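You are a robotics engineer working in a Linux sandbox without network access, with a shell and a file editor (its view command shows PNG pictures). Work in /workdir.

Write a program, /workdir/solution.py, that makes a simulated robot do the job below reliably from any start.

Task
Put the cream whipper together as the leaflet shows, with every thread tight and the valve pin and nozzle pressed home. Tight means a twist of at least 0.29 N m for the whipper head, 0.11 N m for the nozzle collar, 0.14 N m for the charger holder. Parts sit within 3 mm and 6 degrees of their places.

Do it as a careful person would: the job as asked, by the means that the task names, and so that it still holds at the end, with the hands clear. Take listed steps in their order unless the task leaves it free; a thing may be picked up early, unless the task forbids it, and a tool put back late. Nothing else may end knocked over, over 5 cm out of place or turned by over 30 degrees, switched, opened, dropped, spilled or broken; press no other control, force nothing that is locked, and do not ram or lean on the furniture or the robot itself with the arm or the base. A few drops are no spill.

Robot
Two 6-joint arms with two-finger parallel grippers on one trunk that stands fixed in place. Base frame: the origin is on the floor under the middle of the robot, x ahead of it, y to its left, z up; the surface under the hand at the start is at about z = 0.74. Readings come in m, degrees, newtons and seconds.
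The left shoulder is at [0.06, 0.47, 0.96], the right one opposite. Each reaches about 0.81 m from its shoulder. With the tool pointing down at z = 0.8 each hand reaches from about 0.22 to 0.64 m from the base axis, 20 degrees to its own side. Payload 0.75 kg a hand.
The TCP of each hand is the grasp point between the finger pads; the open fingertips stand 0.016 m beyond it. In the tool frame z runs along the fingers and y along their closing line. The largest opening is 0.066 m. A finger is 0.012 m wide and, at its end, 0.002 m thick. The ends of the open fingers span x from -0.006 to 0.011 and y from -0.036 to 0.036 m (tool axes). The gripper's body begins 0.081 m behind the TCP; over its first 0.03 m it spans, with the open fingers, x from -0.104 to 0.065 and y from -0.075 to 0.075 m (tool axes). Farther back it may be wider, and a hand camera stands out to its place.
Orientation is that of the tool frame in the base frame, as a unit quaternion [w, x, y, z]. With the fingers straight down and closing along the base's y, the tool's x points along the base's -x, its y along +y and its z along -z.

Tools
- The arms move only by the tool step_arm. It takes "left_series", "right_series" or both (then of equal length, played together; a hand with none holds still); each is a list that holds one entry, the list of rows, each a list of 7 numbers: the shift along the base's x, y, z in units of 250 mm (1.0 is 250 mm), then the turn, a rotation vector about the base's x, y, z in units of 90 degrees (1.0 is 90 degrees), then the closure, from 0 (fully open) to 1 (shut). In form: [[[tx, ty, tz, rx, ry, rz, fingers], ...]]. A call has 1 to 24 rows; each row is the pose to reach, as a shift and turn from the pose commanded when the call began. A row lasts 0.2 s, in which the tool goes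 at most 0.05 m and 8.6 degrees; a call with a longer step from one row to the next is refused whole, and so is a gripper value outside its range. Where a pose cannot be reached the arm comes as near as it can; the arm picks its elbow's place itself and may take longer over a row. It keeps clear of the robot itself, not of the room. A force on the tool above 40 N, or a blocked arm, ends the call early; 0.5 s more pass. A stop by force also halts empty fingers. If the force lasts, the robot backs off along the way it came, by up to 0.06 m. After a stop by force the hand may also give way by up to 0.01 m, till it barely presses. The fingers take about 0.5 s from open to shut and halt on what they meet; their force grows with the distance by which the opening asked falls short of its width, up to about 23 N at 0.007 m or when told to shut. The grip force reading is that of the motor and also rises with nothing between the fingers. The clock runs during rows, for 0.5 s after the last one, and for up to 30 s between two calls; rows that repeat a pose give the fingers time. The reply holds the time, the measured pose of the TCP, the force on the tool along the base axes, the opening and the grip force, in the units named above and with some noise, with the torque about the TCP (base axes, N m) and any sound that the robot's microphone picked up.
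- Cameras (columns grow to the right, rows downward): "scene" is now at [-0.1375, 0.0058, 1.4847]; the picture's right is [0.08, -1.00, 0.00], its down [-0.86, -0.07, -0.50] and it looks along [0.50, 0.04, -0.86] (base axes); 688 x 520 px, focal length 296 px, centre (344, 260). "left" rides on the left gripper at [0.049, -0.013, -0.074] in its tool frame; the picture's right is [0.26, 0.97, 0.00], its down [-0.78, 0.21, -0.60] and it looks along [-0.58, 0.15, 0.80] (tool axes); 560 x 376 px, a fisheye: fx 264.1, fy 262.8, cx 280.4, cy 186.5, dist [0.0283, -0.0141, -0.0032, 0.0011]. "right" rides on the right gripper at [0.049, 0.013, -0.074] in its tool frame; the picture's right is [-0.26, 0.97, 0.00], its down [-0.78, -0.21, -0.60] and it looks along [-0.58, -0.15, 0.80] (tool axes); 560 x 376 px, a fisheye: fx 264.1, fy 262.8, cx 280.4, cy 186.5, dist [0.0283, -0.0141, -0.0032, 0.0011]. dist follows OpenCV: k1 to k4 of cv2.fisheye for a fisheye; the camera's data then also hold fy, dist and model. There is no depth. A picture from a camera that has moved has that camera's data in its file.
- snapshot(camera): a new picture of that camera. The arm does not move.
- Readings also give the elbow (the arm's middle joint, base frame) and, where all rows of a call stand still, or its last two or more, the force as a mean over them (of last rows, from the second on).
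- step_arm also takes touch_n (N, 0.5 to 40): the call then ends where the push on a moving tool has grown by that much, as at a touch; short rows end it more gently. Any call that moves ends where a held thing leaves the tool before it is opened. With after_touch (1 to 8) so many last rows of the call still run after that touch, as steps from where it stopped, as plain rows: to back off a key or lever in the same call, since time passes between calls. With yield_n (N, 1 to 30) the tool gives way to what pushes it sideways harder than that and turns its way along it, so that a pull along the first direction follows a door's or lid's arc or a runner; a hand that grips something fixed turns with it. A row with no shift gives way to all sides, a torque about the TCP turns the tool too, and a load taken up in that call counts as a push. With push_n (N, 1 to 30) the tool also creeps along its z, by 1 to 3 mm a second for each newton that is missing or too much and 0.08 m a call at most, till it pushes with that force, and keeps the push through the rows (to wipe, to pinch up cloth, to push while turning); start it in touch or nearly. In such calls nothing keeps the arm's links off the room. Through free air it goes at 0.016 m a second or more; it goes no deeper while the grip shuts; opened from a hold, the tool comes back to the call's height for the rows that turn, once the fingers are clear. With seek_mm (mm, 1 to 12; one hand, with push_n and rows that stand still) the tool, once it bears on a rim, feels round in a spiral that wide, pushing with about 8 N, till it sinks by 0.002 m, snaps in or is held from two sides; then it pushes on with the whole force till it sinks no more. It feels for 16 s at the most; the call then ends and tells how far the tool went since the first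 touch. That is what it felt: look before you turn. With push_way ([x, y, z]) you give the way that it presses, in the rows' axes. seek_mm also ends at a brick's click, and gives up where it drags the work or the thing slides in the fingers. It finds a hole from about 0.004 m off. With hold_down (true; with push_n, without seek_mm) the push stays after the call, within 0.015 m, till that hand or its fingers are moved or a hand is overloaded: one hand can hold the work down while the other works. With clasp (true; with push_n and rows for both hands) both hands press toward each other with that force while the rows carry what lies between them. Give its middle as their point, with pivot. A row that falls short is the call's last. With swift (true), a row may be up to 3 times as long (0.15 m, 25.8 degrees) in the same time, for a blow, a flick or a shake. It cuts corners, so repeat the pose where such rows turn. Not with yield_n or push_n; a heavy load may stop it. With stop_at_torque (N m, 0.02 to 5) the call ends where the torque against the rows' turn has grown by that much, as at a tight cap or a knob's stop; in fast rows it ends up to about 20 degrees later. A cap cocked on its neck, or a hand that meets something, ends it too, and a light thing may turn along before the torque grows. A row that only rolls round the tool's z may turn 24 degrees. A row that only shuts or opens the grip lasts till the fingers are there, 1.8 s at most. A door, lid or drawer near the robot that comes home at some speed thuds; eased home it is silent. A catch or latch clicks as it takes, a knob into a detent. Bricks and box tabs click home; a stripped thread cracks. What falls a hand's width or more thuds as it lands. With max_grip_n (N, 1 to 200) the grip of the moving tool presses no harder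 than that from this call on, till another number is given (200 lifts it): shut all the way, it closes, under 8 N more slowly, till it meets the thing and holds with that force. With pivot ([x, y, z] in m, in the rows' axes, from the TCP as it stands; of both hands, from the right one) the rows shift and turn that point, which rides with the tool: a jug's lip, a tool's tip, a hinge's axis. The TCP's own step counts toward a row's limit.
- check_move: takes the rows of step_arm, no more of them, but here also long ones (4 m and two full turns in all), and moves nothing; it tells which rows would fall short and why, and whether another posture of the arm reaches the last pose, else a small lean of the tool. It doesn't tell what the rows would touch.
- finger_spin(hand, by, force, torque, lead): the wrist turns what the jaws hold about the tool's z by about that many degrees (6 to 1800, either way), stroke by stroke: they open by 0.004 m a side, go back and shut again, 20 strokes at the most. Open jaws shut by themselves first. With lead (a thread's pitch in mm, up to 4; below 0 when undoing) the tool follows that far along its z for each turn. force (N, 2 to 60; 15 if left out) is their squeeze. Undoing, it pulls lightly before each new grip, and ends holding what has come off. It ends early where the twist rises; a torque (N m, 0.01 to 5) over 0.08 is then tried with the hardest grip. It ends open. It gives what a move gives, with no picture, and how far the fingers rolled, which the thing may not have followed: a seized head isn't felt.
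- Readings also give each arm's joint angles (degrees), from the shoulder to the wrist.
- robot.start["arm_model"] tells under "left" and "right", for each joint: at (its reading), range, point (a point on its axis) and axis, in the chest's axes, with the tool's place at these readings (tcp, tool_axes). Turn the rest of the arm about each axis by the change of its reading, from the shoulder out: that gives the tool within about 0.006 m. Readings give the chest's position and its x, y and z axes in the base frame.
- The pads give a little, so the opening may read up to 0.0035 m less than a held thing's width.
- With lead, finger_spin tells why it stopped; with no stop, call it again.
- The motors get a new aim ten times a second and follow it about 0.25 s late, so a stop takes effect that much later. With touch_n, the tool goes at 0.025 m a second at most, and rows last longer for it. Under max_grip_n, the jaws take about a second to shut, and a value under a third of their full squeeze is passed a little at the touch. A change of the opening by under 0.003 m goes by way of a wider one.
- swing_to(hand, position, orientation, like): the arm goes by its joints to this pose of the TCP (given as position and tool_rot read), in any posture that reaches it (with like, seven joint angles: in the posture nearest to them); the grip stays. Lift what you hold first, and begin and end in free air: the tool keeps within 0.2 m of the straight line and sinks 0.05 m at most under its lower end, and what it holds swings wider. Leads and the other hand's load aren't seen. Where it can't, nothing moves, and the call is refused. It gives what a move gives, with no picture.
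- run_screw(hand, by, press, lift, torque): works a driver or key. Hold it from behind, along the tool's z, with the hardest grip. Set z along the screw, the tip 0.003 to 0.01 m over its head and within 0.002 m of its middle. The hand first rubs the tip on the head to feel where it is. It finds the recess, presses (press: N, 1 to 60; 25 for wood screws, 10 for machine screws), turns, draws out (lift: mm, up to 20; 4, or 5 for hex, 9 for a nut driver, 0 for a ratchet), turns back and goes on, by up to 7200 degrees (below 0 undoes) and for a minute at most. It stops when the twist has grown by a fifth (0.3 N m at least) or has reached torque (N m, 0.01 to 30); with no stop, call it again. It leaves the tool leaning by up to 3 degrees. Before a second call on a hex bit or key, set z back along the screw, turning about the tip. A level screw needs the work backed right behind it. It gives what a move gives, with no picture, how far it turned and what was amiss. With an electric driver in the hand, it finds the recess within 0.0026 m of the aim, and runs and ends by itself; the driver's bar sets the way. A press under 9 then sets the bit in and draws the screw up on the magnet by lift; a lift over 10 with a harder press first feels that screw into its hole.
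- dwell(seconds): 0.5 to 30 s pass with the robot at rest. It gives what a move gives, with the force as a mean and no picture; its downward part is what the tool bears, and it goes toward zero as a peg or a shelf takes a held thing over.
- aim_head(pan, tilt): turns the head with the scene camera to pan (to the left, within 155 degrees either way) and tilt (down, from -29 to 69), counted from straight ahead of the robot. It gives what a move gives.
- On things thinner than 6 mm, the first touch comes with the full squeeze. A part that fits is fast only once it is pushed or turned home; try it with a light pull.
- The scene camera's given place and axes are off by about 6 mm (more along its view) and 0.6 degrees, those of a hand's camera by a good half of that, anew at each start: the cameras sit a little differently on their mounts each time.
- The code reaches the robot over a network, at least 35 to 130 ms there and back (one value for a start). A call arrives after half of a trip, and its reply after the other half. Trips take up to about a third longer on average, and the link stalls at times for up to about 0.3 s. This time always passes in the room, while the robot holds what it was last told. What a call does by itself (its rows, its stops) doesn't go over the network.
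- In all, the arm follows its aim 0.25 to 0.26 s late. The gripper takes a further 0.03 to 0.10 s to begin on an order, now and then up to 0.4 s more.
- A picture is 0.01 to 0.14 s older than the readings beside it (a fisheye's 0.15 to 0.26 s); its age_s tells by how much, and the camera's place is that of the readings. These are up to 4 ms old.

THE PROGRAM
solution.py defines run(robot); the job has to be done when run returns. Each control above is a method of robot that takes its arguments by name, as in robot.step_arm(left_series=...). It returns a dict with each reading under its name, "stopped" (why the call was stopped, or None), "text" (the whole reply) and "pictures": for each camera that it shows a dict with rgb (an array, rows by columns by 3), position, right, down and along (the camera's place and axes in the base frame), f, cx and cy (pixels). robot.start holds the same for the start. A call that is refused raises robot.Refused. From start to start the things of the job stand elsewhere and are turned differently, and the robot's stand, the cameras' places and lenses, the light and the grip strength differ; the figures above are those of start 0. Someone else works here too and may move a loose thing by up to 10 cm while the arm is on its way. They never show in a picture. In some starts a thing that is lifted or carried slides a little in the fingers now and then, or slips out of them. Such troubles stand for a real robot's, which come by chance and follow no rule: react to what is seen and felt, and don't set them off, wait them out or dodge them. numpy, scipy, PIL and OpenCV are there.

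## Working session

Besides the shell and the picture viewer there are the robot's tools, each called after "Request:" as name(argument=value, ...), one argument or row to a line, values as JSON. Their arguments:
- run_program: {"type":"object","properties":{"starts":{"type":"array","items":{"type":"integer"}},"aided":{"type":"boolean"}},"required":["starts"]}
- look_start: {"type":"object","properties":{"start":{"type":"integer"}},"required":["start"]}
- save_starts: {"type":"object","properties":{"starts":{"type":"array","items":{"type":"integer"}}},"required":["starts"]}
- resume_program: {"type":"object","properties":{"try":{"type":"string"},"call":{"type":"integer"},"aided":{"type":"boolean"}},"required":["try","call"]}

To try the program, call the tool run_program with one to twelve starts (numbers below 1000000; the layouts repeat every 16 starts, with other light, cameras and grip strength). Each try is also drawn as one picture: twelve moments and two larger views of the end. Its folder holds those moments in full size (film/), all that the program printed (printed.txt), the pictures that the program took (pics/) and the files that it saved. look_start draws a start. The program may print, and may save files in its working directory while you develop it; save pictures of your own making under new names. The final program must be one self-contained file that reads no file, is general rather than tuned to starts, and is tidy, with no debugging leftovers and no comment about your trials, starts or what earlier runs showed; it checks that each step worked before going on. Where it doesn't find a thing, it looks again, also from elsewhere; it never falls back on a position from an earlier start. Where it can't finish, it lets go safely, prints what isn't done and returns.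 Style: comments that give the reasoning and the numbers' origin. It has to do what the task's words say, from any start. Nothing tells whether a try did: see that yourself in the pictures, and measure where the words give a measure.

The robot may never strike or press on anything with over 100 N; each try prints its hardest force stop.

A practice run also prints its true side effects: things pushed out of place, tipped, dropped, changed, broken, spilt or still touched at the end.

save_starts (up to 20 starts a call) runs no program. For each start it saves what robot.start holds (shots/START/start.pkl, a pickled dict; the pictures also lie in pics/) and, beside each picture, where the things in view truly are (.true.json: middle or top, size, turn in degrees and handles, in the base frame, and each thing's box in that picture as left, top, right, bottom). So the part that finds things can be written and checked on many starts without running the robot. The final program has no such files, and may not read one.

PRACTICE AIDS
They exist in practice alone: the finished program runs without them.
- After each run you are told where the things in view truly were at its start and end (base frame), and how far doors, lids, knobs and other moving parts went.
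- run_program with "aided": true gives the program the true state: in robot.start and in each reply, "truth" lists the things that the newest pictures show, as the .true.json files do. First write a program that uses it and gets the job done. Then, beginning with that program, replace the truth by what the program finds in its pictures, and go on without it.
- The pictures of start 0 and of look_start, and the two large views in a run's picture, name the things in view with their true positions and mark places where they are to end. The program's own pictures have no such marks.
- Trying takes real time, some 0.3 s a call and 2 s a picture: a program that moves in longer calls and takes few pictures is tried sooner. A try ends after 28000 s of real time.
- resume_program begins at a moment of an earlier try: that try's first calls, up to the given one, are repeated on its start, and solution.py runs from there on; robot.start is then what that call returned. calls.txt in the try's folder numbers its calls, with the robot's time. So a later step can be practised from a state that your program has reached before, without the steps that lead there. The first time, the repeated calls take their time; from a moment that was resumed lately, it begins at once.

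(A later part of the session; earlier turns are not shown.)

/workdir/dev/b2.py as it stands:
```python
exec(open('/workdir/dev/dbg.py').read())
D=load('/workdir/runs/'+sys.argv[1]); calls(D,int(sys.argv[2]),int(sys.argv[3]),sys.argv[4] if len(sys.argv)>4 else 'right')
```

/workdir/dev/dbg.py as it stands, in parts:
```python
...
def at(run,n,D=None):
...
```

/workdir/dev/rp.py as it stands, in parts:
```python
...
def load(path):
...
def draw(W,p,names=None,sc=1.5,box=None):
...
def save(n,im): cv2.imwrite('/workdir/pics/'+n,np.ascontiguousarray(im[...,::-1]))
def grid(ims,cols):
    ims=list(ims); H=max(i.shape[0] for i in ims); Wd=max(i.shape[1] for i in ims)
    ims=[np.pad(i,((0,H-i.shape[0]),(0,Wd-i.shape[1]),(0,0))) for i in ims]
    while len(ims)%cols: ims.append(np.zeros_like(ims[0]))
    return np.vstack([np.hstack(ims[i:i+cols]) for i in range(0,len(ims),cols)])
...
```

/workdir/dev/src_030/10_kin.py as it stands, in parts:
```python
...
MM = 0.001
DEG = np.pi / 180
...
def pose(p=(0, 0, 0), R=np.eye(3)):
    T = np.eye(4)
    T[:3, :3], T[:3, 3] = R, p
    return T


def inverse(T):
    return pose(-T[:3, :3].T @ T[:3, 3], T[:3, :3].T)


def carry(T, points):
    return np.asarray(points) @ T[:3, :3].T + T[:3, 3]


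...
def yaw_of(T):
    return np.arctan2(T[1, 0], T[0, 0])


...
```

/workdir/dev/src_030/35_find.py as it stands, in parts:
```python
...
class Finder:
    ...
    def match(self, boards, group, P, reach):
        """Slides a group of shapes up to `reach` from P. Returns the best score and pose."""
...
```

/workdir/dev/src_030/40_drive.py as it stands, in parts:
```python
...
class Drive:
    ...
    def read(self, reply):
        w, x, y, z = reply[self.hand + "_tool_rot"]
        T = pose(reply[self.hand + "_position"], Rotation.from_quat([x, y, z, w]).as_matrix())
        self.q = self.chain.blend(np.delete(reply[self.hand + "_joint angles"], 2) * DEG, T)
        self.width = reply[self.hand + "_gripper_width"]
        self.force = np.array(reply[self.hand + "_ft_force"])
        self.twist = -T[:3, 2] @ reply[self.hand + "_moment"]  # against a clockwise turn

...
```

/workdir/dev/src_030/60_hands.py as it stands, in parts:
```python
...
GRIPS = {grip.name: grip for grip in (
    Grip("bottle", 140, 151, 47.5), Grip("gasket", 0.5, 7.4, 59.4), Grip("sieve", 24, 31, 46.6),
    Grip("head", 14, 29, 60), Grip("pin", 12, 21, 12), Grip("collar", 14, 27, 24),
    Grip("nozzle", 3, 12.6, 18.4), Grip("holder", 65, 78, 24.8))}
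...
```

Request:
run_program(
  starts=[76,77,79,80,81,82,84,85,86,88,89,91],
  aided=true,
)

```text
start 76: the program ran to its end; ended at 1411 s after 671 calls; force stops 0; side effects: none; picture: runs/030_start76/film.png
truly, at the start (base frame, m): whipper bottle middle [0.301, -0.149, 0.816], turned -129.0 degrees; neck gasket middle [0.362, 0.114, 0.748], turned 75.0 degrees; neck sieve middle [0.411, 0.015, 0.76], turned -52.0 degrees; whipper head middle [0.529, 0.097, 0.762], turned -79.0 degrees; valve pin middle [0.342, -0.265, 0.751], turned -176.0 degrees; nozzle collar middle [0.28, -0.054, 0.763], turned -119.0 degrees; piping nozzle middle [0.309, -0.251, 0.755], turned -18.0 degrees; charger holder middle [0.434, -0.247, 0.783], turned -22.0 degrees; cream whipper parts tray middle [0.347, 0.061, 0.749], turned -86.0 degrees; cream whipper leaflet middle [0.579, -0.189, 0.873], turned -92.0 degrees
truly, at the end (base frame, m): whipper bottle middle [0.371, -0.143, 0.816], turned -160.0 degrees; neck gasket middle [0.371, -0.144, 0.874], turned -73.0 degrees; whipper head middle [0.369, -0.141, 0.9], turned 55.0 degrees; nozzle collar middle [0.363, -0.154, 0.93], turned 67.0 degrees; piping nozzle middle [0.363, -0.154, 0.954], turned -45.0 degrees; charger holder middle [0.38, -0.129, 0.954], turned -170.0 degrees
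The cream whipper is assembled.

start 77: the program ran to its end; ended at 1513 s after 742 calls; force stops 0; side effects: none; picture: runs/030_start77/film.png
truly, at the start (base frame, m): whipper bottle middle [0.326, -0.075, 0.816], turned 89.0 degrees; neck gasket middle [0.265, 0.328, 0.744], turned 164.0 degrees; neck sieve middle [0.511, 0.311, 0.756], turned 14.0 degrees; whipper head middle [0.335, 0.209, 0.766], turned 82.0 degrees; valve pin middle [0.431, 0.152, 0.755], turned 32.0 degrees; nozzle collar middle [0.44, -0.069, 0.76], turned 99.0 degrees; piping nozzle middle [0.283, 0.112, 0.759], turned -124.0 degrees; charger holder middle [0.484, 0.215, 0.783], turned -14.0 degrees; cream whipper parts tray middle [0.36, 0.13, 0.749], turned -90.0 degrees; cream whipper leaflet middle [0.575, -0.039, 0.873], turned -89.0 degrees
truly, at the end (base frame, m): whipper bottle middle [0.33, -0.08, 0.816], turned 67.0 degrees; neck gasket middle [0.331, -0.079, 0.874], turned 112.0 degrees; whipper head middle [0.333, -0.081, 0.9], turned -118.0 degrees; nozzle collar middle [0.337, -0.067, 0.93], turned 166.0 degrees; piping nozzle middle [0.337, -0.067, 0.954], turned -176.0 degrees; charger holder middle [0.323, -0.094, 0.954], turned 144.0 degrees
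The cream whipper is assembled.

start 79: the program ran to its end; ended at 1596 s after 779 calls; force stops 0; side effects: none; picture: runs/030_start79/film.png
truly, at the start (base frame, m): whipper bottle middle [0.434, -0.158, 0.816], turned -14.0 degrees; neck gasket middle [0.438, 0.19, 0.748], turned -149.0 degrees; neck sieve middle [0.407, 0.287, 0.756], turned 12.0 degrees; whipper head middle [0.454, 0.064, 0.766], turned 158.0 degrees; valve pin middle [0.274, -0.037, 0.751], turned -84.0 degrees; nozzle collar middle [0.347, 0.044, 0.763], turned -69.0 degrees; piping nozzle middle [0.359, -0.047, 0.755], turned 52.0 degrees; charger holder middle [0.563, 0.25, 0.783], turned 46.0 degrees; cream whipper parts tray middle [0.41, 0.13, 0.749], turned -90.0 degrees; cream whipper leaflet middle [0.669, -0.041, 0.873], turned -79.0 degrees
truly, at the end (base frame, m): whipper bottle middle [0.359, -0.167, 0.816], turned -44.0 degrees; neck gasket middle [0.36, -0.168, 0.874], turned -61.0 degrees; whipper head middle [0.356, -0.168, 0.9], turned 107.0 degrees; nozzle collar middle [0.363, -0.18, 0.93], turned 108.0 degrees; piping nozzle middle [0.363, -0.18, 0.954], turned 33.0 degrees; charger holder middle [0.354, -0.152, 0.954], turned 158.0 degrees
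The cream whipper is assembled.

start 80: the program ran to its end; ended at 1779 s after 897 calls; force stops 0; side effects: none; picture: runs/030_start80/film.png
truly, at the start (base frame, m): whipper bottle middle [0.48, -0.129, 0.816], turned 88.0 degrees; neck gasket middle [0.418, 0.404, 0.744], turned 1.0 degrees; neck sieve middle [0.521, 0.286, 0.76], turned 78.0 degrees; whipper head middle [0.408, 0.238, 0.766], turned -89.0 degrees; valve pin middle [0.385, 0.015, 0.746], turned 5.0 degrees; nozzle collar middle [0.386, 0.087, 0.763], turned -143.0 degrees; piping nozzle middle [0.48, -0.049, 0.755], turned 19.0 degrees; charger holder middle [0.612, 0.21, 0.783], turned -116.0 degrees; cream whipper parts tray middle [0.46, 0.18, 0.749], turned -90.0 degrees; cream whipper leaflet middle [0.704, -0.085, 0.873], turned -98.0 degrees
truly, at the end (base frame, m): whipper bottle middle [0.417, -0.138, 0.816], turned 14.0 degrees; neck gasket middle [0.418, -0.139, 0.874], turned -164.0 degrees; whipper head middle [0.42, -0.139, 0.9], turned -109.0 degrees; nozzle collar middle [0.421, -0.125, 0.93], turned -71.0 degrees; piping nozzle middle [0.421, -0.125, 0.955], turned -19.0 degrees; charger holder middle [0.412, -0.153, 0.954], turned -35.0 degrees
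pin: the pin is not where it was
holder: the holder is not in the grip
The cream whipper is assembled.

start 81: the program ran to its end; ended at 1592 s after 773 calls; force stops 0; side effects: none; picture: runs/030_start81/film.png
truly, at the start (base frame, m): whipper bottle middle [0.341, -0.13, 0.816], turned 74.0 degrees; neck gasket middle [0.368, 0.174, 0.748], turned 97.0 degrees; neck sieve middle [0.458, 0.22, 0.76], turned -56.0 degrees; whipper head middle [0.441, 0.036, 0.766], turned -134.0 degrees; valve pin middle [0.263, 0.008, 0.751], turned 65.0 degrees; nozzle collar middle [0.539, 0.224, 0.76], turned -19.0 degrees; piping nozzle middle [0.479, -0.192, 0.755], turned -83.0 degrees; charger holder middle [0.281, 0.103, 0.783], turned 51.0 degrees; cream whipper parts tray middle [0.41, 0.13, 0.749], turned -90.0 degrees; cream whipper leaflet middle [0.645, -0.07, 0.873], turned -85.0 degrees
truly, at the end (base frame, m): whipper bottle middle [0.341, -0.132, 0.816], turned 112.0 degrees; neck gasket middle [0.341, -0.132, 0.874], turned 75.0 degrees; whipper head middle [0.34, -0.134, 0.9], turned 160.0 degrees; nozzle collar middle [0.354, -0.136, 0.93], turned -115.0 degrees; piping nozzle middle [0.354, -0.136, 0.954], turned -70.0 degrees; charger holder middle [0.326, -0.126, 0.954], turned -144.0 degrees
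head: no free way for the left arm
The cream whipper is assembled.

start 82: the program ran to its end; ended at 1760 s after 894 calls; force stops 0; side effects: none; picture: runs/030_start82/film.png
truly, at the start (base frame, m): whipper bottle middle [0.453, -0.29, 0.816], turned -126.0 degrees; neck gasket middle [0.42, 0.11, 0.748], turned -90.0 degrees; neck sieve middle [0.518, 0.109, 0.76], turned -111.0 degrees; whipper head middle [0.521, -0.178, 0.762], turned -94.0 degrees; valve pin middle [0.295, 0.031, 0.751], turned -149.0 degrees; nozzle collar middle [0.299, 0.077, 0.76], turned 152.0 degrees; piping nozzle middle [0.328, -0.25, 0.755], turned -131.0 degrees; charger holder middle [0.439, -0.166, 0.783], turned -174.0 degrees; cream whipper parts tray middle [0.46, 0.03, 0.749], turned -90.0 degrees; cream whipper leaflet middle [0.714, -0.222, 0.873], turned -96.0 degrees
truly, at the end (base frame, m): whipper bottle middle [0.314, -0.133, 0.816], turned 9.0 degrees; neck gasket middle [0.314, -0.133, 0.874], turned -94.0 degrees; whipper head middle [0.314, -0.136, 0.9], turned -175.0 degrees; nozzle collar middle [0.327, -0.132, 0.93], turned -51.0 degrees; piping nozzle middle [0.327, -0.132, 0.954], turned -104.0 degrees; charger holder middle [0.298, -0.135, 0.954], turned 9.0 degrees
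head: no free way for the left arm
head: no free way for the left arm
nozzle: the nozzle is not where it was
The cream whipper is assembled.

start 84: the program ran to its end; ended at 1588 s after 820 calls; force stops 0; side effects: none; picture: runs/030_start84/film.png
truly, at the start (base frame, m): whipper bottle middle [0.467, -0.193, 0.816], turned 86.0 degrees; neck gasket middle [0.356, 0.18, 0.748], turned 170.0 degrees; neck sieve middle [0.499, -0.057, 0.756], turned 41.0 degrees; whipper head middle [0.339, -0.043, 0.762], turned 108.0 degrees; valve pin middle [0.309, 0.018, 0.751], turned -54.0 degrees; nozzle collar middle [0.432, 0.319, 0.76], turned 149.0 degrees; piping nozzle middle [0.428, 0.197, 0.759], turned 180.0 degrees; charger holder middle [0.459, -0.126, 0.783], turned 147.0 degrees; cream whipper parts tray middle [0.417, 0.134, 0.749], turned -91.0 degrees; cream whipper leaflet middle [0.665, -0.061, 0.873], turned -93.0 degrees
truly, at the end (base frame, m): whipper bottle middle [0.341, -0.165, 0.816], turned 70.0 degrees; neck gasket middle [0.341, -0.165, 0.874], turned 163.0 degrees; whipper head middle [0.343, -0.167, 0.9], turned -124.0 degrees; nozzle collar middle [0.348, -0.154, 0.93], turned 28.0 degrees; piping nozzle middle [0.348, -0.154, 0.954], turned -168.0 degrees; charger holder middle [0.332, -0.179, 0.954], turned 32.0 degrees
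gasket: the gasket is not where it was
head: the head is not in the grip
The cream whipper is assembled.

start 85: the program ran to its end; ended at 1353 s after 710 calls; force stops 0; side effects: none; picture: runs/030_start85/film.png
truly, at the start (base frame, m): whipper bottle middle [0.438, -0.112, 0.816], turned 180.0 degrees; neck gasket middle [0.37, 0.21, 0.748], turned -90.0 degrees; neck sieve middle [0.294, 0.31, 0.756], turned -98.0 degrees; whipper head middle [0.444, 0.079, 0.766], turned 17.0 degrees; valve pin middle [0.451, -0.18, 0.751], turned 107.0 degrees; nozzle collar middle [0.346, -0.148, 0.76], turned 161.0 degrees; piping nozzle middle [0.479, 0.009, 0.759], turned 72.0 degrees; charger holder middle [0.519, 0.241, 0.783], turned -92.0 degrees; cream whipper parts tray middle [0.41, 0.13, 0.749], turned -90.0 degrees; cream whipper leaflet middle [0.636, -0.044, 0.873], turned -93.0 degrees
truly, at the end (base frame, m): whipper bottle middle [0.311, -0.043, 0.816], turned 151.0 degrees; neck gasket middle [0.311, -0.043, 0.874], turned -124.0 degrees; whipper head middle [0.308, -0.044, 0.9], turned 103.0 degrees; nozzle collar middle [0.314, -0.057, 0.93], turned -91.0 degrees; piping nozzle middle [0.479, 0.009, 0.759], turned 72.0 degrees; charger holder middle [0.519, 0.241, 0.783], turned -92.0 degrees
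nozzle: neither hand can move the nozzle
nozzle: neither hand can move the nozzle
nozzle: neither hand can move the nozzle
nozzle: neither hand can move the nozzle
nozzle: neither hand can move the nozzle
nozzle: neither hand can move the nozzle
nozzle: neither hand can move the nozzle
nozzle: neither hand can move the nozzle
Not done: nozzle, holder

start 86: the program ran to its end; ended at 1428 s after 716 calls; force stops 0; side effects: none; picture: runs/030_start86/film.png
truly, at the start (base frame, m): whipper bottle middle [0.335, -0.122, 0.816], turned 12.0 degrees; neck gasket middle [0.44, 0.277, 0.748], turned 146.0 degrees; neck sieve middle [0.628, 0.253, 0.756], turned -177.0 degrees; whipper head middle [0.442, -0.08, 0.762], turned -13.0 degrees; valve pin middle [0.468, -0.14, 0.751], turned 4.0 degrees; nozzle collar middle [0.544, -0.061, 0.76], turned 75.0 degrees; piping nozzle middle [0.499, 0.177, 0.759], turned 38.0 degrees; charger holder middle [0.433, 0.364, 0.783], turned -95.0 degrees; cream whipper parts tray middle [0.46, 0.18, 0.749], turned -90.0 degrees; cream whipper leaflet middle [0.693, -0.036, 0.873], turned -91.0 degrees
truly, at the end (base frame, m): whipper bottle middle [0.339, -0.126, 0.816], turned -16.0 degrees; neck gasket middle [0.339, -0.125, 0.874], turned 43.0 degrees; whipper head middle [0.336, -0.126, 0.9], turned 100.0 degrees; nozzle collar middle [0.341, -0.139, 0.93], turned -71.0 degrees; piping nozzle middle [0.341, -0.139, 0.954], turned 66.0 degrees; charger holder middle [0.336, -0.11, 0.954], turned 20.0 degrees
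The cream whipper is assembled.

start 88: the program ran to its end; ended at 1461 s after 744 calls; force stops 0; side effects: none; picture: runs/030_start88/film.png
truly, at the start (base frame, m): whipper bottle middle [0.363, -0.199, 0.816], turned 92.0 degrees; neck gasket middle [0.517, 0.265, 0.744], turned -133.0 degrees; neck sieve middle [0.342, 0.265, 0.756], turned 106.0 degrees; whipper head middle [0.515, -0.01, 0.766], turned -62.0 degrees; valve pin middle [0.356, -0.112, 0.751], turned -158.0 degrees; nozzle collar middle [0.446, -0.234, 0.76], turned 47.0 degrees; piping nozzle middle [0.399, -0.012, 0.759], turned -23.0 degrees; charger holder middle [0.519, -0.108, 0.783], turned 166.0 degrees; cream whipper parts tray middle [0.46, 0.08, 0.749], turned -90.0 degrees
truly, at the end (base frame, m): whipper bottle middle [0.317, -0.188, 0.816], turned 48.0 degrees; neck gasket middle [0.318, -0.188, 0.874], turned 157.0 degrees; whipper head middle [0.319, -0.187, 0.9], turned -62.0 degrees; nozzle collar middle [0.31, -0.176, 0.93], turned -122.0 degrees; piping nozzle middle [0.31, -0.176, 0.955], turned -31.0 degrees; charger holder middle [0.324, -0.202, 0.954], turned -56.0 degrees
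gasket: the gasket is not where it was
The cream whipper is assembled.

start 89: the program ran to its end; ended at 1451 s after 741 calls; force stops 0; side effects: none; picture: runs/030_start89/film.png
truly, at the start (base frame, m): whipper bottle middle [0.44, -0.109, 0.816], turned 158.0 degrees; neck gasket middle [0.37, 0.21, 0.748], turned -90.0 degrees; neck sieve middle [0.545, 0.302, 0.756], turned 174.0 degrees; whipper head middle [0.454, 0.073, 0.766], turned -169.0 degrees; valve pin middle [0.564, 0.167, 0.751], turned 99.0 degrees; nozzle collar middle [0.263, -0.107, 0.76], turned -176.0 degrees; piping nozzle middle [0.305, -0.087, 0.755], turned 93.0 degrees; charger holder middle [0.311, -0.137, 0.783], turned 103.0 degrees; cream whipper parts tray middle [0.41, 0.13, 0.749], turned -90.0 degrees; cream whipper leaflet middle [0.644, -0.138, 0.873], turned -86.0 degrees
truly, at the end (base frame, m): whipper bottle middle [0.417, -0.133, 0.816], turned 131.0 degrees; neck gasket middle [0.418, -0.133, 0.874], turned -117.0 degrees; whipper head middle [0.414, -0.132, 0.9], turned 55.0 degrees; nozzle collar middle [0.409, -0.145, 0.93], turned -151.0 degrees; piping nozzle middle [0.409, -0.145, 0.954], turned 76.0 degrees; charger holder middle [0.426, -0.12, 0.954], turned -4.0 degrees
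nozzle: the nozzle is not where it was
The cream whipper is assembled.

start 91: the program ran to its end; ended at 1606 s after 851 calls; force stops 0; side effects: none; picture: runs/030_start91/film.png
truly, at the start (base frame, m): whipper bottle middle [0.442, -0.071, 0.816], turned 127.0 degrees; neck gasket middle [0.536, 0.314, 0.744], turned 143.0 degrees; whipper head middle [0.495, 0.124, 0.766], turned -172.0 degrees; valve pin middle [0.337, 0.221, 0.746], turned -91.0 degrees; nozzle collar middle [0.474, -0.244, 0.76], turned -17.0 degrees; piping nozzle middle [0.304, 0.298, 0.755], turned -66.0 degrees; charger holder middle [0.35, -0.056, 0.783], turned 16.0 degrees; cream whipper parts tray middle [0.46, 0.13, 0.749], turned -90.0 degrees; cream whipper leaflet middle [0.693, -0.155, 0.873], turned -92.0 degrees
truly, at the end (base frame, m): whipper bottle middle [0.336, -0.191, 0.816], turned 110.0 degrees; neck gasket middle [0.335, -0.191, 0.874], turned -162.0 degrees; whipper head middle [0.339, -0.189, 0.9], turned -53.0 degrees; nozzle collar middle [0.328, -0.18, 0.93], turned 104.0 degrees; piping nozzle middle [0.328, -0.18, 0.954], turned -115.0 degrees; charger holder middle [0.346, -0.204, 0.954], turned 172.0 degrees
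The cream whipper is assembled.
```

```bash
cd /workdir
for r in runs/030_*; do echo "== ${r: -2}"; grep -E "TROUBLE|STOP|passes False|pressed False|HEARD (thud|crack)" $r/notes.txt | sed -E 's/ [0-9]+s [0-9]+m +/ /' | cut -c1-170 | uniq | head -12; done
```

```text
== 76
== 77
== 79
== 80
340 TROUBLE the pin is not where it was @ mount fetch shift relocate take examine
745 TROUBLE the holder is not in the grip @ mount screw regrip rewind shut feel
== 81
303 TROUBLE no free way for the left arm @ mount screw withdraw park travel
== 82
285 TROUBLE no free way for the left arm @ mount screw withdraw park travel
389 TROUBLE no free way for the left arm @ mount screw withdraw park travel
583 passes False [ 0.5 -0.3 -0.3] F [ 0.  -0.1  5.5] lead [0. 0. 0.] [ 329 -127  941] t1 y-57
688 TROUBLE the nozzle is not where it was @ mount fetch take examine
== 84
100 TROUBLE the gasket is not where it was @ mount fetch shift relocate set_down put_down examine
219 TROUBLE the head is not in the grip @ mount fetch lift feel
== 85
94 passes False [ 0.1  1.  -0.7] F [-3.2 -5.9  5.2] lead [ 0.   -0.39 -0.  ] [302 -56 894] t2 y-77
107 passes False [0.2 0.1 0.4] F [-3.1 -3.8  5.1] lead [-0.04 -1.09 -0.  ] [302 -56 895] t1 y-77
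488 TROUBLE neither hand can move the nozzle @ mount fetch shift
522 TROUBLE neither hand can move the nozzle @ mount fetch shift
552 TROUBLE neither hand can move the nozzle @ mount fetch shift
584 TROUBLE neither hand can move the nozzle @ mount fetch shift
616 TROUBLE neither hand can move the nozzle @ mount fetch shift
646 TROUBLE neither hand can move the nozzle @ mount fetch shift
676 TROUBLE neither hand can move the nozzle @ mount fetch shift
706 TROUBLE neither hand can move the nozzle @ mount fetch shift
== 86
== 88
56 TROUBLE the gasket is not where it was @ mount fetch shift relocate take examine
== 89
539 TROUBLE the nozzle is not where it was @ mount fetch take examine
== 91
530 passes False [ 0.4 -0.  -0.3] F [-1.4 -1.3  6. ] lead [0. 0. 0.] [ 330 -176  940] t0 y100
```

```bash
cd /workdir; for r in runs/030_*; do echo "${r: -2} $(grep -E "pressed|DONE pin" $r/notes.txt | sed -E 's/^[0-9]+ [0-9]+s [0-9]+m +//; s/ \| bottle.*//; s/pin est\[[^]]*\] t[0-9]+//' | tr '\n' ';' | cut -c1-220)"; done; for r in runs/030_*; do echo "${r: -2} $(grep -E "tighten" $r/notes.txt | python3 -c "
import sys,re
for l in sys.stdin:
    v=[float(x) for x in re.findall(r':(-?[\d.]+)',l)]; print(l.split()[4],max(v),len(v),end=' | ')")"; done
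```

```text
76 pressed True F [-1.1 -1.1  9. ];DONE pin h 33.3  true[ 368 -156  923] t2 y-160;pressed True F [ 0.3  1.2 11.6];
77 pressed True F [ 1.2  0.2 14.8];DONE pin h 33.5  true[331 -65 923] t0 y-14;pressed True F [-1.5 -1.9 17.2];
79 pressed True F [-1.8 -1.6 18.1];DONE pin h 33.4  true[ 376 -185  923] t0 y-113;pressed True F [-0.8 -0.4 17.3];
80 pressed True F [-0.4  0.4 12.4];DONE pin h 34.6  true[ 392 -126  924] t2 y137;pressed True F [-0.2 -0.6  9. ];
81 pressed True F [ 1.1  1.7 10.2];DONE pin h 31.9  true[ 351 -134  923] t1 y49;pressed True F [ 1.3  2.9 10.8];
82 pressed True F [ 2.1  3.8 15.1];DONE pin h 32.6  true[ 328 -128  923] t0 y-164;pressed True F [ 0.9  1.7 10.3];
84 pressed True F [-2.6 -4.6  8. ];DONE pin h 31.8  true[ 350 -152  923] t1 y-70;pressed True F [-0.4 -0.9  9.5];
85 pressed True F [ 0.7  0.7 12.2];DONE pin h 33.2  true[312 -67 923] t2 y138;
86 pressed True F [1.  1.3 7.4];DONE pin h 32.1  true[ 342 -140  923] t2 y21;pressed True F [-0.1  1.2  9.3];
88 pressed True F [-1.2 -2.3  5.9];DONE pin h 34.4  true[ 311 -177  924] t1 y-158;pressed True F [2.  2.2 9.3];
89 pressed True F [ 0.6  0.8 13.7];DONE pin h 31.7  true[ 409 -144  923] t2 y-8;pressed True F [ 0.5  0.9 17.6];
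91 pressed True F [-1.  -0.1  6.7];DONE pin h 33.0  true[ 329 -177  923] t2 y-160;pressed True F [ 0.8  2.2 16.3];
76 True 0.63 8 | True 0.24 14 | True 0.3 6 | 
77 True 0.64 7 | True 0.24 5 | True 0.27 12 | 
79 True 0.6 8 | True 0.27 7 | True 0.3 5 | 
80 True 0.51 7 | True 0.24 11 | True 0.29 7 | 
81 True 0.59 13 | True 0.61 11 | True 0.23 6 | True 0.28 8 | 
82 True 0.59 7 | True 0.63 13 | True 0.61 11 | True 0.26 5 | True 0.27 9 | 
84 True 0.61 10 | True 0.23 6 | True 0.32 9 | 
85 True 0.57 14 | True 0.24 7 | 
86 True 0.62 8 | True 0.24 11 | True 0.29 8 | 
88 True 0.57 7 | True 0.25 8 | True 0.29 7 | 
89 True 0.55 6 | True 0.24 8 | True 0.26 11 | 
91 True 0.53 14 | True 0.23 5 | True 0.3 11 | 
```

```bash
cd /workdir; f(){ awk -v a=$2 -v b=$3 '$1>=a&&$1<=b' runs/030_start$1/notes.txt | sed -E 's/ [0-9]+s [0-9]+m +/ /' | grep -v "search\|tray est\|leaflet est" | cut -c1-170; }; echo 80; f 80 715 750; echo 84; f 84 88 101;  f 84 205 222; f 84 245 256 | grep head; echo 85; f 85 480 523 | grep -i "noz\|bottle"; echo 81; f 81 296 304;  grep -h "tray est" runs/030_start85/notes.txt | head -4
```

```text
80
720 stroke False -64:0.06 25:-0.03 115:0.04 144:0.02 F [-1.  -2.2  0.6] [ 410 -152  960] t1 y76
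722 hold
726 look l lef 1.00 *bot 0.26 gas 0.14 hea 0.34 col 0.70 hol 1.00 noz 0.05
732 look l lef 1.00 *bot 0.98 gas 0.18 hea 0.38 col 0.52
737 held w 64.4 [ 0.1 -0.5  5.2] bottle est[ 418 -141  814] t0 true[ 414 -135  816] t1 y20
742 look r hea 0.68 gas 0.32 *hol 0.58 noz 0.31 col 0.34 bot 0.37 tra 0.35
745 TROUBLE the holder is not in the grip @ mount screw regrip rewind shut feel
84
88 look r *gas 0.84 noz 0.90 tra 0.97
88 lifted [ 5.4  0.1 18.4] axis [-0.5   0.   -0.86]
91 look r *gas 0.85 hol 0.89 sie 0.45
95 lowered left 3.3 F [-0.8 -1.5  8.6]
100 look r rig 0.98 hol 0.84 sie 0.45
100 choose False [0.53 0.26 0.25] gasket est[ 480 -209  744] t0 true[ 473 -208  744] t0 y175
100 TROUBLE the gasket is not where it was @ mount fetch shift relocate set_down put_down examine
205 look r gas 0.87 *sie 0.89 bot 0.82 hea 0.68 hol 0.85 pin 0.97 noz 0.86 col 0.83 tra 0.90
205 attach sieve [  1.1   0.4 127.7] sieve est[ 354 -170  882] t0 true[ 346 -171  884] t0 y38
210 look r rig 1.00 gas 0.85 *sie 0.94 bot 0.81 hea 0.68 hol 0.68 pin 0.93 tra 0.97
210 DONE sieve h 128.2 sieve est[ 354 -170  883] t0 true[ 346 -171  884] t0 y38 | bottle est[ 353 -170  814] t0 true[ 346 -172  816] t0 y96
210 ===== head
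210 take right head [-60.   0.]
212 look r rig 1.00 hol 1.00 noz 0.70 tra 0.93
212 choose True [0.75 0.68 0.6 ] head est[349 -41 761] t0 y107 true[339 -43 762] t0 y108
215 look r rig 0.95 *hea 0.78 hol 1.00 noz 0.81 tra 0.98
218 taken w 58.5 miss [-0.8 -0.6 -0.6]
219 TROUBLE the head is not in the grip @ mount fetch lift feel
253 head est[343 -29 761] t0 y120 true[332 -33 762] t0 y121
253 ===== head
253 take right head [-60.   0.]
255 choose True [0.77 0.6  0.58] head est[343 -30 761] t0 y120 true[332 -33 762] t0 y121
85
488 look r rig 0.99 hea 0.39 gas 0.31 *col 0.88 bot 0.49 noz 0.97 hol 0.88 tra 0.97
488 DONE collar h 32.8 collar est[318 -61 930] t0 true[314 -57 930] t0 y-91 | bottle est[313 -50 816] t0 true[311 -43 816] t0 y151
488 ===== nozzle
488 relocate nozzle
488 relocated False nozzle est[484   2 759] t0 true[479   9 759] t0 y72
488 TROUBLE neither hand can move the nozzle @ mount fetch shift
522 bottle est[316 -47 815] t0 true[311 -43 816] t0 y151
522 nozzle est[484   2 759] t0 true[479   9 759] t0 y72
522 ===== nozzle
522 relocate nozzle
522 relocated False nozzle est[484   2 759] t0 true[479   9 759] t0 y72
522 TROUBLE neither hand can move the nozzle @ mount fetch shift
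81
298 tighten True -145:0.03 -145:0.20 -145:0.40 -144:0.46 -143:0.55 -140:0.29 -138:0.29 -136:0.32 -136:0.39 -134:0.39 -133:0.52 -132:0.59 -132:-0.00
303 TROUBLE no free way for the left arm @ mount screw withdraw park travel
30 29s 3m    tray est[418 124 747] t0 true[410 130 749] t0 y-90
522 159s 49m    tray est[417 123 746] t0 true[410 130 749] t0 y-90
552 167s 51m    tray est[417 124 746] t0 true[410 130 749] t0 y-90
584 175s 52m    tray est[417 124 746] t0 true[410 130 749] t0 y-90
```

```bash
cd /workdir/dev; export OMP_NUM_THREADS=1 OPENBLAS_NUM_THREADS=1; python3 b2.py 030_start80 733 746 | cut -c1-200; python3 b2.py 030_start81 299 308 left | cut -c1-200;  python3 b2.py 030_start82 281 290 left | cut -c1-200
```

```text
733 step_ - [ 408.6 -152.2  998.6] [ 42.28  21.78  71.73   0.17  84.91 145.29] a-q [-0.15  0.38  0.38 -0.04  0.21 -0.04] F [0.0, 0.2, 10.2] w 0.0228 
734 step_ - [ 408.6 -152.2  998.6] [ 42.26  21.8   71.7    0.22  84.95 145.18] a-q [-0.13  0.36  0.41 -0.09  0.17  0.07] F [0.7, 0.0, 11.1] w 0.0228 
735 step_ - [ 408.6 -152.3  998.6] [ 42.25  21.79  71.71   0.22  84.95 145.17] a-q [-0.12  0.37  0.4  -0.09  0.16  0.08] F [0.5, 0.7, 10.5] w 0.0228 
736 step_ - [ 408.6 -152.3  998.5] [ 42.25  21.8   71.71   0.22  84.95 145.17] a-q [-0.12  0.36  0.39 -0.09  0.17  0.08] F [0.2, -0.3, 11.4] w 0.0228 
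737 step_ - [ 408.6 -152.3  998.5] [ 42.25  21.8   71.71   0.22  84.95 145.17] a-q [-0.12  0.36  0.39 -0.09  0.17  0.08] F [-0.4, -0.9, 11.4] w 0.0228 
738 step_ 5 [ 408.3 -152.7  998.4] [ 42.26  21.77  71.77   0.16  85.01 145.18] a-q [-0.13  0.39  0.33 -0.04  0.11  0.07] F [4.7, 4.0, 7.7] w 0.0228 
739 step_ 3 [ 408.5 -152.7  998.4] [ 42.22  21.75  71.81   0.22  84.93 145.15] a-q [-0.12 -0.57 -0.2  -0.12  0.23  0.1 ] F [2.1, 1.6, 2.2] w 0.0349 
740 step_ 4 [ 419.8 -145.7  999.9] [ 42.    26.15  64.52   0.06  89.74 144.64] a-q [ 0.1  -4.97  7.09  0.04 -4.58  0.61] F [-8.6, -6.1, -3.8] w 0.035 
741 step_ 16 [ 423.7 -145.5 1001.1] [  41.81   26.62   63.53   -0.19   89.96 -164.83] a-q [ -0.16  -0.81  -0.03   0.11  -0.18 309.37] F [-0.5, -0.4, 1.0] w 0.0352 
742 snap right
743 step_ 3 [ 425.6 -147.4  996.8] [  41.69   26.6    64.39   -0.65   89.04 -165.01] a-q [-0.04 -0.78 -0.9   0.57  0.74 -0.09] F [8.6, 8.0, 2.4] w 0.0352 
744 step_ 3 [ 424.7 -147.8  997.3] [  41.73   26.38   64.65   -0.67   89.   -164.98] a-q [-0.19 -1.77 -0.21  0.12 -0.08 -0.07] F [7.4, 6.6, 1.1] w 0.0352 
745 step_ 3 [ 424.4 -147.4  998. ] [  41.65   26.33   64.6    -0.32   89.04 -164.97] a-q [ 0.04 -1.79 -0.08  0.05  0.   -0.04] F [5.3, 4.2, -0.5] w 0.0 
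746 step_ - [ 424.2 -147.3  998.1] [  41.65   26.31   64.61   -0.27   89.05 -164.96] a-q [ 0.04 -1.77 -0.08  0.01 -0.01 -0.04] F [3.9, 4.3, -0.6] w 0.0 
299 step_ - [ 347.3 -131.1  847.9] [ 53.1   59.17  75.21 -52.18 -56.26  36.72] a-q [-0.41 -0.81 -0.03  0.29 -0.33 -0.16] F [1.0, -2.2, -2.1] w 0.0635 
300 step_ - [ 347.4 -131.   847.9] [ 53.09  59.15  75.23 -52.19 -56.24  36.72] a-q [-0.4  -0.79 -0.05  0.3  -0.35 -0.16] F [1.0, -2.6, -0.7] w 0.0635 
301 step_ 3 [ 348.7 -130.6  848. ] [ 52.99  59.21  75.18 -52.04 -56.31  36.33] a-q [-0.3  -0.85 -0.    0.14 -0.28  0.23] F [2.1, -2.8, -1.2] w 0.066 
302 step_ 18 [355.6 -56.7 851.5] [ 46.58  51.99  91.67 -54.29 -65.26  30.49] a-q [  6.1    6.37 -16.49   2.4    8.67   6.08] F [4.9, -5.5, -7.4] w 0.066 
303 step_ 3 [355.6 -56.7 851.8] [ 46.59  51.95  91.7  -54.26 -65.27  30.44] a-q [-0.14 -1.87  0.04  0.03 -0.4  -0.1 ] F [4.1, -4.2, -6.3] w 0.066 
304 step_ 3 [355.5 -56.4 852.3] [ 46.57  51.87  91.79 -54.27 -65.33  30.44] a-q [-0.12 -1.79 -0.05  0.05 -0.34 -0.1 ] F [3.4, -4.5, -6.9] w 0.066 
305 step_ 17 [362.2  17.1 853.9] [ 38.73  47.24 103.93 -59.17 -73.25  26.1 ] a-q [  7.72   2.85 -12.19   4.95   7.58   4.24] F [4.7, -3.6, -6.2] w 0.066 
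306 step_ 3 [362.1  17.2 854.1] [ 38.74  47.17 104.01 -59.14 -73.22  26.13] a-q [-0.2  -1.84  0.05 -0.24 -0.24 -0.1 ] F [4.0, -4.2, -5.0] w 0.066 
307 step_ 23 [ 371.   333.4 1402.6] [ 23.56 -34.57 115.22  -0.57 -25.13   3.72] a-q [ 14.97  79.9  -11.16 -58.81 -48.32  22.31] F [3.0, -2.8, 3.4] w 0.066 
308 swing - [ 220.3  399.9 1089.8] [ 23.72 -34.59 115.23  -0.1   99.36   3.79] a-q [  -0.31   -0.51   -0.12   -0.32 -124.56   -0.13] F [-0.2, -0.3, -2.3] w 0.066 
281 step_ - [ 313.6 -129.   853.1] [ 58.59  54.74  86.25 -34.94 -56.91  23.31] a-q [-0.04 -0.93  0.15  0.03 -0.1   0.37] F [-0.8, 0.9, 0.4] w 0.0645 
282 step_ - [ 313.7 -129.   853.1] [ 58.59  54.73  86.25 -34.93 -56.87  23.28] a-q [-0.04 -0.91  0.15  0.03 -0.15  0.4 ] F [0.6, -0.6, -0.5] w 0.0645 
283 step_ 3 [ 313.7 -128.9  853.1] [ 58.58  54.72  86.27 -34.94 -56.88  23.28] a-q [-0.03 -0.9   0.13  0.03 -0.14  0.4 ] F [0.9, -1.4, -0.3] w 0.0662 
284 step_ 18 [310.3 -56.7 858.6] [ 53.66  47.73 103.51 -36.85 -67.46  18.29] a-q [  4.89   6.08 -17.12   1.95  10.44   5.39] F [3.1, -5.4, -4.9] w 0.0662 
285 step_ 3 [310.3 -56.6 858.8] [ 53.65  47.71 103.55 -36.84 -67.51  18.28] a-q [-0.19 -1.91  0.26 -0.11 -0.25  0.03] F [2.9, -4.5, -5.6] w 0.0662 
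286 step_ 3 [310.3 -56.4 859.2] [ 53.64  47.64 103.61 -36.86 -67.51  18.29] a-q [-0.18 -1.84  0.2  -0.09 -0.25  0.02] F [2.3, -4.2, -5.1] w 0.0662 
287 step_ 18 [306.1  18.6 859.6] [ 46.78  43.18 117.92 -41.82 -77.28  13.82] a-q [  6.68   2.61 -14.11   4.88   9.52   4.5 ] F [2.9, -3.4, -5.6] w 0.0662 
288 step_ 3 [306.1  18.7 859.7] [ 46.79  43.18 117.96 -41.75 -77.33  13.79] a-q [-0.14 -1.82  0.06 -0.13 -0.06  0.02] F [2.6, -2.8, -5.1] w 0.0662 
289 step_ 23 [ 371.6  333.4 1405.4] [ 23.88 -34.32 114.58   0.78 -24.84   2.66] a-q [ 22.76  75.68   3.44 -42.66 -52.56  11.15] F [0.9, 0.3, -3.1] w 0.0662 
290 swing - [ 222.2  398.7 1091.1] [ 23.61 -34.41 114.88   0.14  99.05   3.56] a-q [   0.1    -0.48   -1.28    0.73 -123.97   -0.92] F [3.6, -2.0, 2.6] w 0.0662 
```

```bash
cd /workdir/dev; export OMP_NUM_THREADS=1 OPENBLAS_NUM_THREADS=1; cat > /tmp/h80.py <<'E'
exec(open('/workdir/dev/dbg.py').read())
D=load('/workdir/runs/030_start80'); ims=[]
for n in (726,732,742):
    _,J,W,p=at('',n,D)
    print(n,'holder in right',(carry(inverse(W.pose('right')),carry(W.pose('holder'),GRIPS['holder'].middle))*1000).round(1),'bottle',(W.pose('bottle')[:3,3]*1000).round(1),'head yaw',yaw_of(W.pose('head'))/DEG,'sd bottle',np.sqrt(np.diag(W.cov)[W.slot['bottle']])/np.r_[[DEG]*3,[MM]*3])
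    im=draw(W,p,None,1); ims.append(im)
    print([ (t['name'],t['centre'],t['yaw'],t['tilt']) for t in D['log'][n-1]['r']['truth'] if t['name'] in ('whipper bottle','whipper head','charger holder')])
save('a.png',grid(ims,3))
E
python3 /tmp/h80.py; awk '$1>=690&&$1<=720' ../runs/030_start80/notes.txt | sed -E 's/ [0-9]+s [0-9]+m +/ /' | cut -c1-170 | tail -8
```

```text
726 holder in right [-1.6 -2.7 12.6] bottle [ 403.6 -144.9  738.7] head yaw -58.569376169003334 sd bottle [0.   0.   1.34 0.6  0.49 0.  ]
[('whipper bottle', [0.414, -0.134, 0.816], 20.0, 1), ('whipper head', [0.416, -0.136, 0.901], -102.0, 1), ('charger holder', [0.409, -0.152, 0.96], 77.0, 1)]
732 holder in right [ 1.9 -0.8 12.7] bottle [ 405.3 -142.6  738.7] head yaw -54.87668832731976 sd bottle [0.   0.   1.54 1.06 1.07 0.  ]
[('whipper bottle', [0.414, -0.134, 0.816], 20.0, 1), ('whipper head', [0.416, -0.136, 0.901], -102.0, 1), ('charger holder', [0.409, -0.152, 0.96], 77.0, 1)]
742 holder in right [-0.8  0.7 15.1] bottle [ 418.1 -141.2  738.7] head yaw -46.04361361207936 sd bottle [0.   0.   5.32 1.1  1.1  0.  ]
[('whipper bottle', [0.415, -0.135, 0.817], 20.0, 1), ('whipper head', [0.418, -0.137, 0.901], -102.0, 1), ('charger holder', [0.412, -0.153, 0.961], -116.0, 1)]
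707 look r *hea 0.77 gas 0.29 *hol 0.89 noz 0.88 col 0.82 bot 0.68 tra 0.88
709 look r *hea 0.76 gas 0.21 *hol 0.92 noz 0.87 col 0.97 bot 0.79 tra 0.93
712 look r *hea 0.74 gas 0.24 *hol 0.97 noz 0.82 col 0.94 bot 0.80 tra 0.92
712 passes True [-0.2  0.5 -3.3] F [-0.7 -0.8  0.7] lead [0. 0. 0.] [ 407 -154  965] t1 y8
713 lowered left -1.7 F [7.5 6.6 1.7]
714 look r hea 0.81 gas 0.42 *hol 0.92 noz 0.89 col 0.94 bot 0.86 tra 0.87
714 attach holder [15.9 -0.1 36.9] holder est[ 412 -159  957] t0 true[ 407 -155  961] t0 y9
720 stroke False -64:0.06 25:-0.03 115:0.04 144:0.02 F [-1.  -2.2  0.6] [ 410 -152  960] t1 y76
```

View /workdir/pics/a.png

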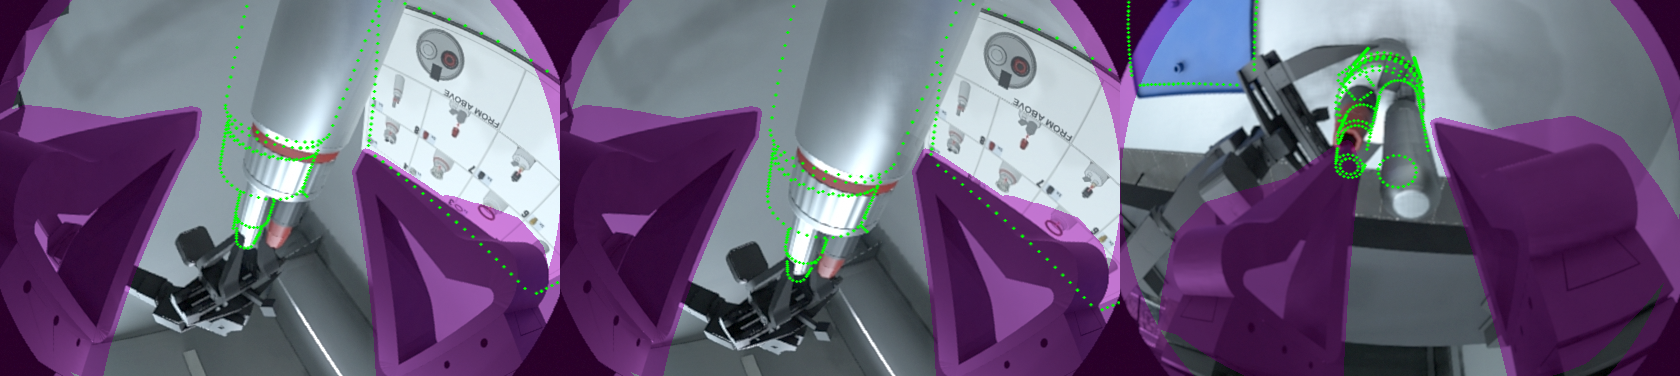

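```bash
cd /workdir/dev; export OMP_NUM_THREADS=1 OPENBLAS_NUM_THREADS=1; cat > /tmp/ta.py <<'E'
import glob,re,pickle,numpy as np
for d in sorted(glob.glob('/workdir/runs/029_*')+glob.glob('/workdir/runs/030_*')):
    L=pickle.load(open(d+'/log.pkl','rb'))['log']; cur=None; a=None; out=[]
    def tr(n,name):
        for e in L[:n][::-1]:
            for t in e['r'].get('truth') or []:
                if t['name']==name: return t
    for l in open(d+'/notes.txt'):
        m=re.match(r'(\d+) \S+ \S+ +attach (\w+)',l)
        if m and m[2] in('collar','holder'): a=int(m[1]); cur=m[2]
        m=re.match(r'(\d+) \S+ \S+ hold$',l.strip())
        if m and a:
            b=int(m[1]); t0,t1=tr(a,'whipper bottle'),tr(b,'whipper bottle')
            h=next(k for k in range(b,len(L)) if L[k]['closure']['left']>.99); t2=tr(h+1,'whipper bottle')
            out.append('%s %d %s t%d, hold %d %s'%(cur[:3],(t1['yaw']-t0['yaw']+180)%360-180,((np.array(t1['centre'])-t0['centre'])*1000).round().astype(int)[:2],t1['tilt'],(t2['yaw']-t1['yaw']+180)%360-180,((np.array(t2['centre'])-t1['centre'])*1000).round().astype(int)[:2])); a=None
    print(d[-2:],' | '.join(out))
E
python3 /tmp/ta.py
```

```text
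60 
61 
62 col -1 [-1 -2] t0, hold 0 [ 0 -1] | hol -3 [0 2] t0, hold 1 [ 1 -1]
63 col -3 [0 1] t0, hold 4 [ 1 -2] | hol -2 [0 0] t0, hold 0 [0 0]
64 col -1 [0 0] t1, hold 0 [1 0] | hol -1 [0 0] t0, hold -1 [1 0]
66 col -3 [-2 -3] t0, hold 0 [0 0] | hol -1 [0 0] t1, hold 3 [1 0]
69 
71 col -10 [-1 -4] t0, hold 0 [0 0] | hol -2 [0 1] t0, hold -1 [ 0 -1]
72 col -1 [-1 -1] t0, hold 0 [ 0 -1] | hol -3 [0 2] t0, hold 1 [ 1 -1]
73 col -16 [7 0] t1, hold 0 [0 0] | hol -1 [-1  0] t0, hold 0 [0 0]
74 col -11 [ 3 -1] t0, hold 1 [2 0] | hol -25 [6 8] t1, hold 0 [-1 -1]
75 
76 col -1 [-1 -2] t0, hold 0 [0 0] | hol -24 [1 5] t0, hold 0 [0 0]
77 col -2 [-1 -2] t0, hold 3 [2 0] | hol -8 [1 3] t0, hold 1 [0 0]
79 col -4 [ 0 -2] t0, hold 0 [-1 -1] | hol -2 [-1  1] t0, hold -1 [0 0]
80 col -3 [-1 -2] t0, hold 0 [ 0 -1] | hol -46 [17  7] t1, hold 1 [ 0 -1]
81 col -4 [1 2] t0, hold 2 [1 0] | hol -1 [-1  0] t0, hold -1 [1 1]
82 col -1 [0 0] t0, hold 2 [ 1 -1] | hol -3 [-1  1] t0, hold 0 [1 0]
84 col -2 [-1  2] t1, hold -1 [1 0] | hol -2 [0 1] t0, hold 0 [0 0]
85 col -28 [10  7] t0, hold 0 [ 0 -1]
86 col -13 [4 6] t0, hold 0 [0 0] | hol -2 [0 1] t0, hold 1 [0 0]
88 col -11 [0 1] t0, hold 1 [ 0 -1] | hol -3 [1 0] t0, hold 0 [-1  0]
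89 col -4 [ 0 -3] t0, hold 1 [0 0] | hol -6 [0 4] t1, hold 0 [1 0]
91 col -2 [-1  1] t0, hold -1 [0 0] | hol -1 [-1 -1] t0, hold 0 [0 0]
```

```bash
cd /workdir/dev; export OMP_NUM_THREADS=1 OPENBLAS_NUM_THREADS=1; cat > /tmp/tb.py <<'E'
import glob,re,pickle,numpy as np
N=dict(collar='nozzle collar',holder='charger holder')
for d in sorted(glob.glob('/workdir/runs/029_*')+glob.glob('/workdir/runs/030_*')):
    L=pickle.load(open(d+'/log.pkl','rb'))['log']; cur=None; a=None
    def tr(n,name):
        for e in L[:n][::-1]:
            for t in e['r'].get('truth') or []:
                if t['name']==name: return t
    for l in open(d+'/notes.txt'):
        m=re.match(r'(\d+) \S+ \S+ +lifted (.*)',l)
        if m: lifted=m[2]
        m=re.match(r'(\d+) \S+ \S+ +attach (\w+)',l)
        if m and m[2] in('collar','holder'): a=int(m[1]); cur=m[2]
        m=re.match(r'(\d+) \S+ \S+ hold$',l.strip())
        if m and a:
            b=int(m[1]); t0=tr(a,'whipper bottle'); out=[]
            for k in range(a+2,b-1):
                t=tr(k,'whipper bottle'); out.append('%d/F%.0f/z%d'%((t['yaw']-t0['yaw']+180)%360-180,L[k-1]['r']['right_ft_force'][2],tr(k,N[cur])['centre'][2]*1000))
            if abs((t['yaw']-t0['yaw']+180)%360-180)>5 or d[-2:] in ('81','82'): print(d[-2:],cur[:3],' '.join(out),lifted[:50])
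            a=None
E
python3 /tmp/tb.py
```

```text
71 col 0/F16/z935 -1/F11/z935 -3/F11/z935 -9/F9/z934 -9/F13/z934 [ 1.7  0.1 31.9] axis [ 0. -0. -1.]
73 col 0/F8/z935 -8/F5/z935 -9/F3/z934 -11/F7/z934 -16/F4/z934 [-1.1  0.  30.2] axis [ 0. -0. -1.]
74 col -1/F9/z935 -6/F4/z935 -7/F1/z934 -10/F1/z934 -10/F8/z934 [ 1.3  0.1 31.5] axis [ 0. -0. -1.]
74 hol 0/F0/z961 -16/F0/z961 -23/F10/z960 -25/F2/z960 -25/F-2/z960 [-1.5  0.6 80.4] axis [-0.   -0.01 -1.  ]
76 hol 0/F4/z961 -17/F3/z961 -18/F4/z960 -22/F4/z960 -24/F1/z960 [-0.7  0.1 80.6] axis [-0.01 -0.   -1.  ]
77 hol 0/F12/z961 -4/F4/z961 -6/F5/z960 -7/F6/z960 -7/F2/z960 [-0.2  0.7 81.2] axis [ 0.   -0.01 -1.  ]
80 hol 0/F6/z961 -30/F5/z961 -39/F0/z960 -45/F3/z960 -45/F1/z960 [-0.8  0.4 81.7] axis [ 0.02 -0.   -1.  ]
81 col 0/F10/z935 -1/F8/z935 -2/F6/z934 -3/F7/z934 -3/F5/z934 [-0.4  0.1 30. ] axis [ 0.   -0.01 -1.  ]
81 hol 0/F8/z961 -1/F11/z960 -1/F8/z960 -1/F9/z960 -1/F10/z960 [ 1.1 -0.2 80.8] axis [-0.01 -0.   -1.  ]
82 col 0/F7/z935 0/F9/z935 -1/F11/z934 -1/F10/z934 -1/F10/z934 [ 0.8 -0.1 29.9] axis [-0.  0. -1.]
82 hol 0/F11/z961 -1/F3/z961 -1/F4/z960 -2/F8/z960 -2/F5/z960 [ 0.3 -0.4 79.7] axis [-0.01  0.   -1.  ]
85 col 0/F2/z935 -18/F6/z935 -25/F2/z934 -26/F3/z934 -28/F3/z934 [-0.3 -0.  29.3] axis [ 0.  0. -1.]
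86 col 0/F9/z935 -11/F3/z935 -12/F3/z934 -13/F0/z934 -13/F3/z934 [ 0.5  0.  30.1] axis [-0. -0. -1.]
88 col 0/F9/z935 -7/F5/z935 -10/F4/z934 -10/F4/z934 -11/F6/z934 [-0.5 -0.2 30.4] axis [-0.    0.01 -1.  ]
89 hol -1/F6/z961 -3/F9/z961 -4/F6/z960 -5/F2/z960 -6/F10/z960 [-0.1 -0.6 80.9] axis [-0.01  0.01 -1.  ]
```

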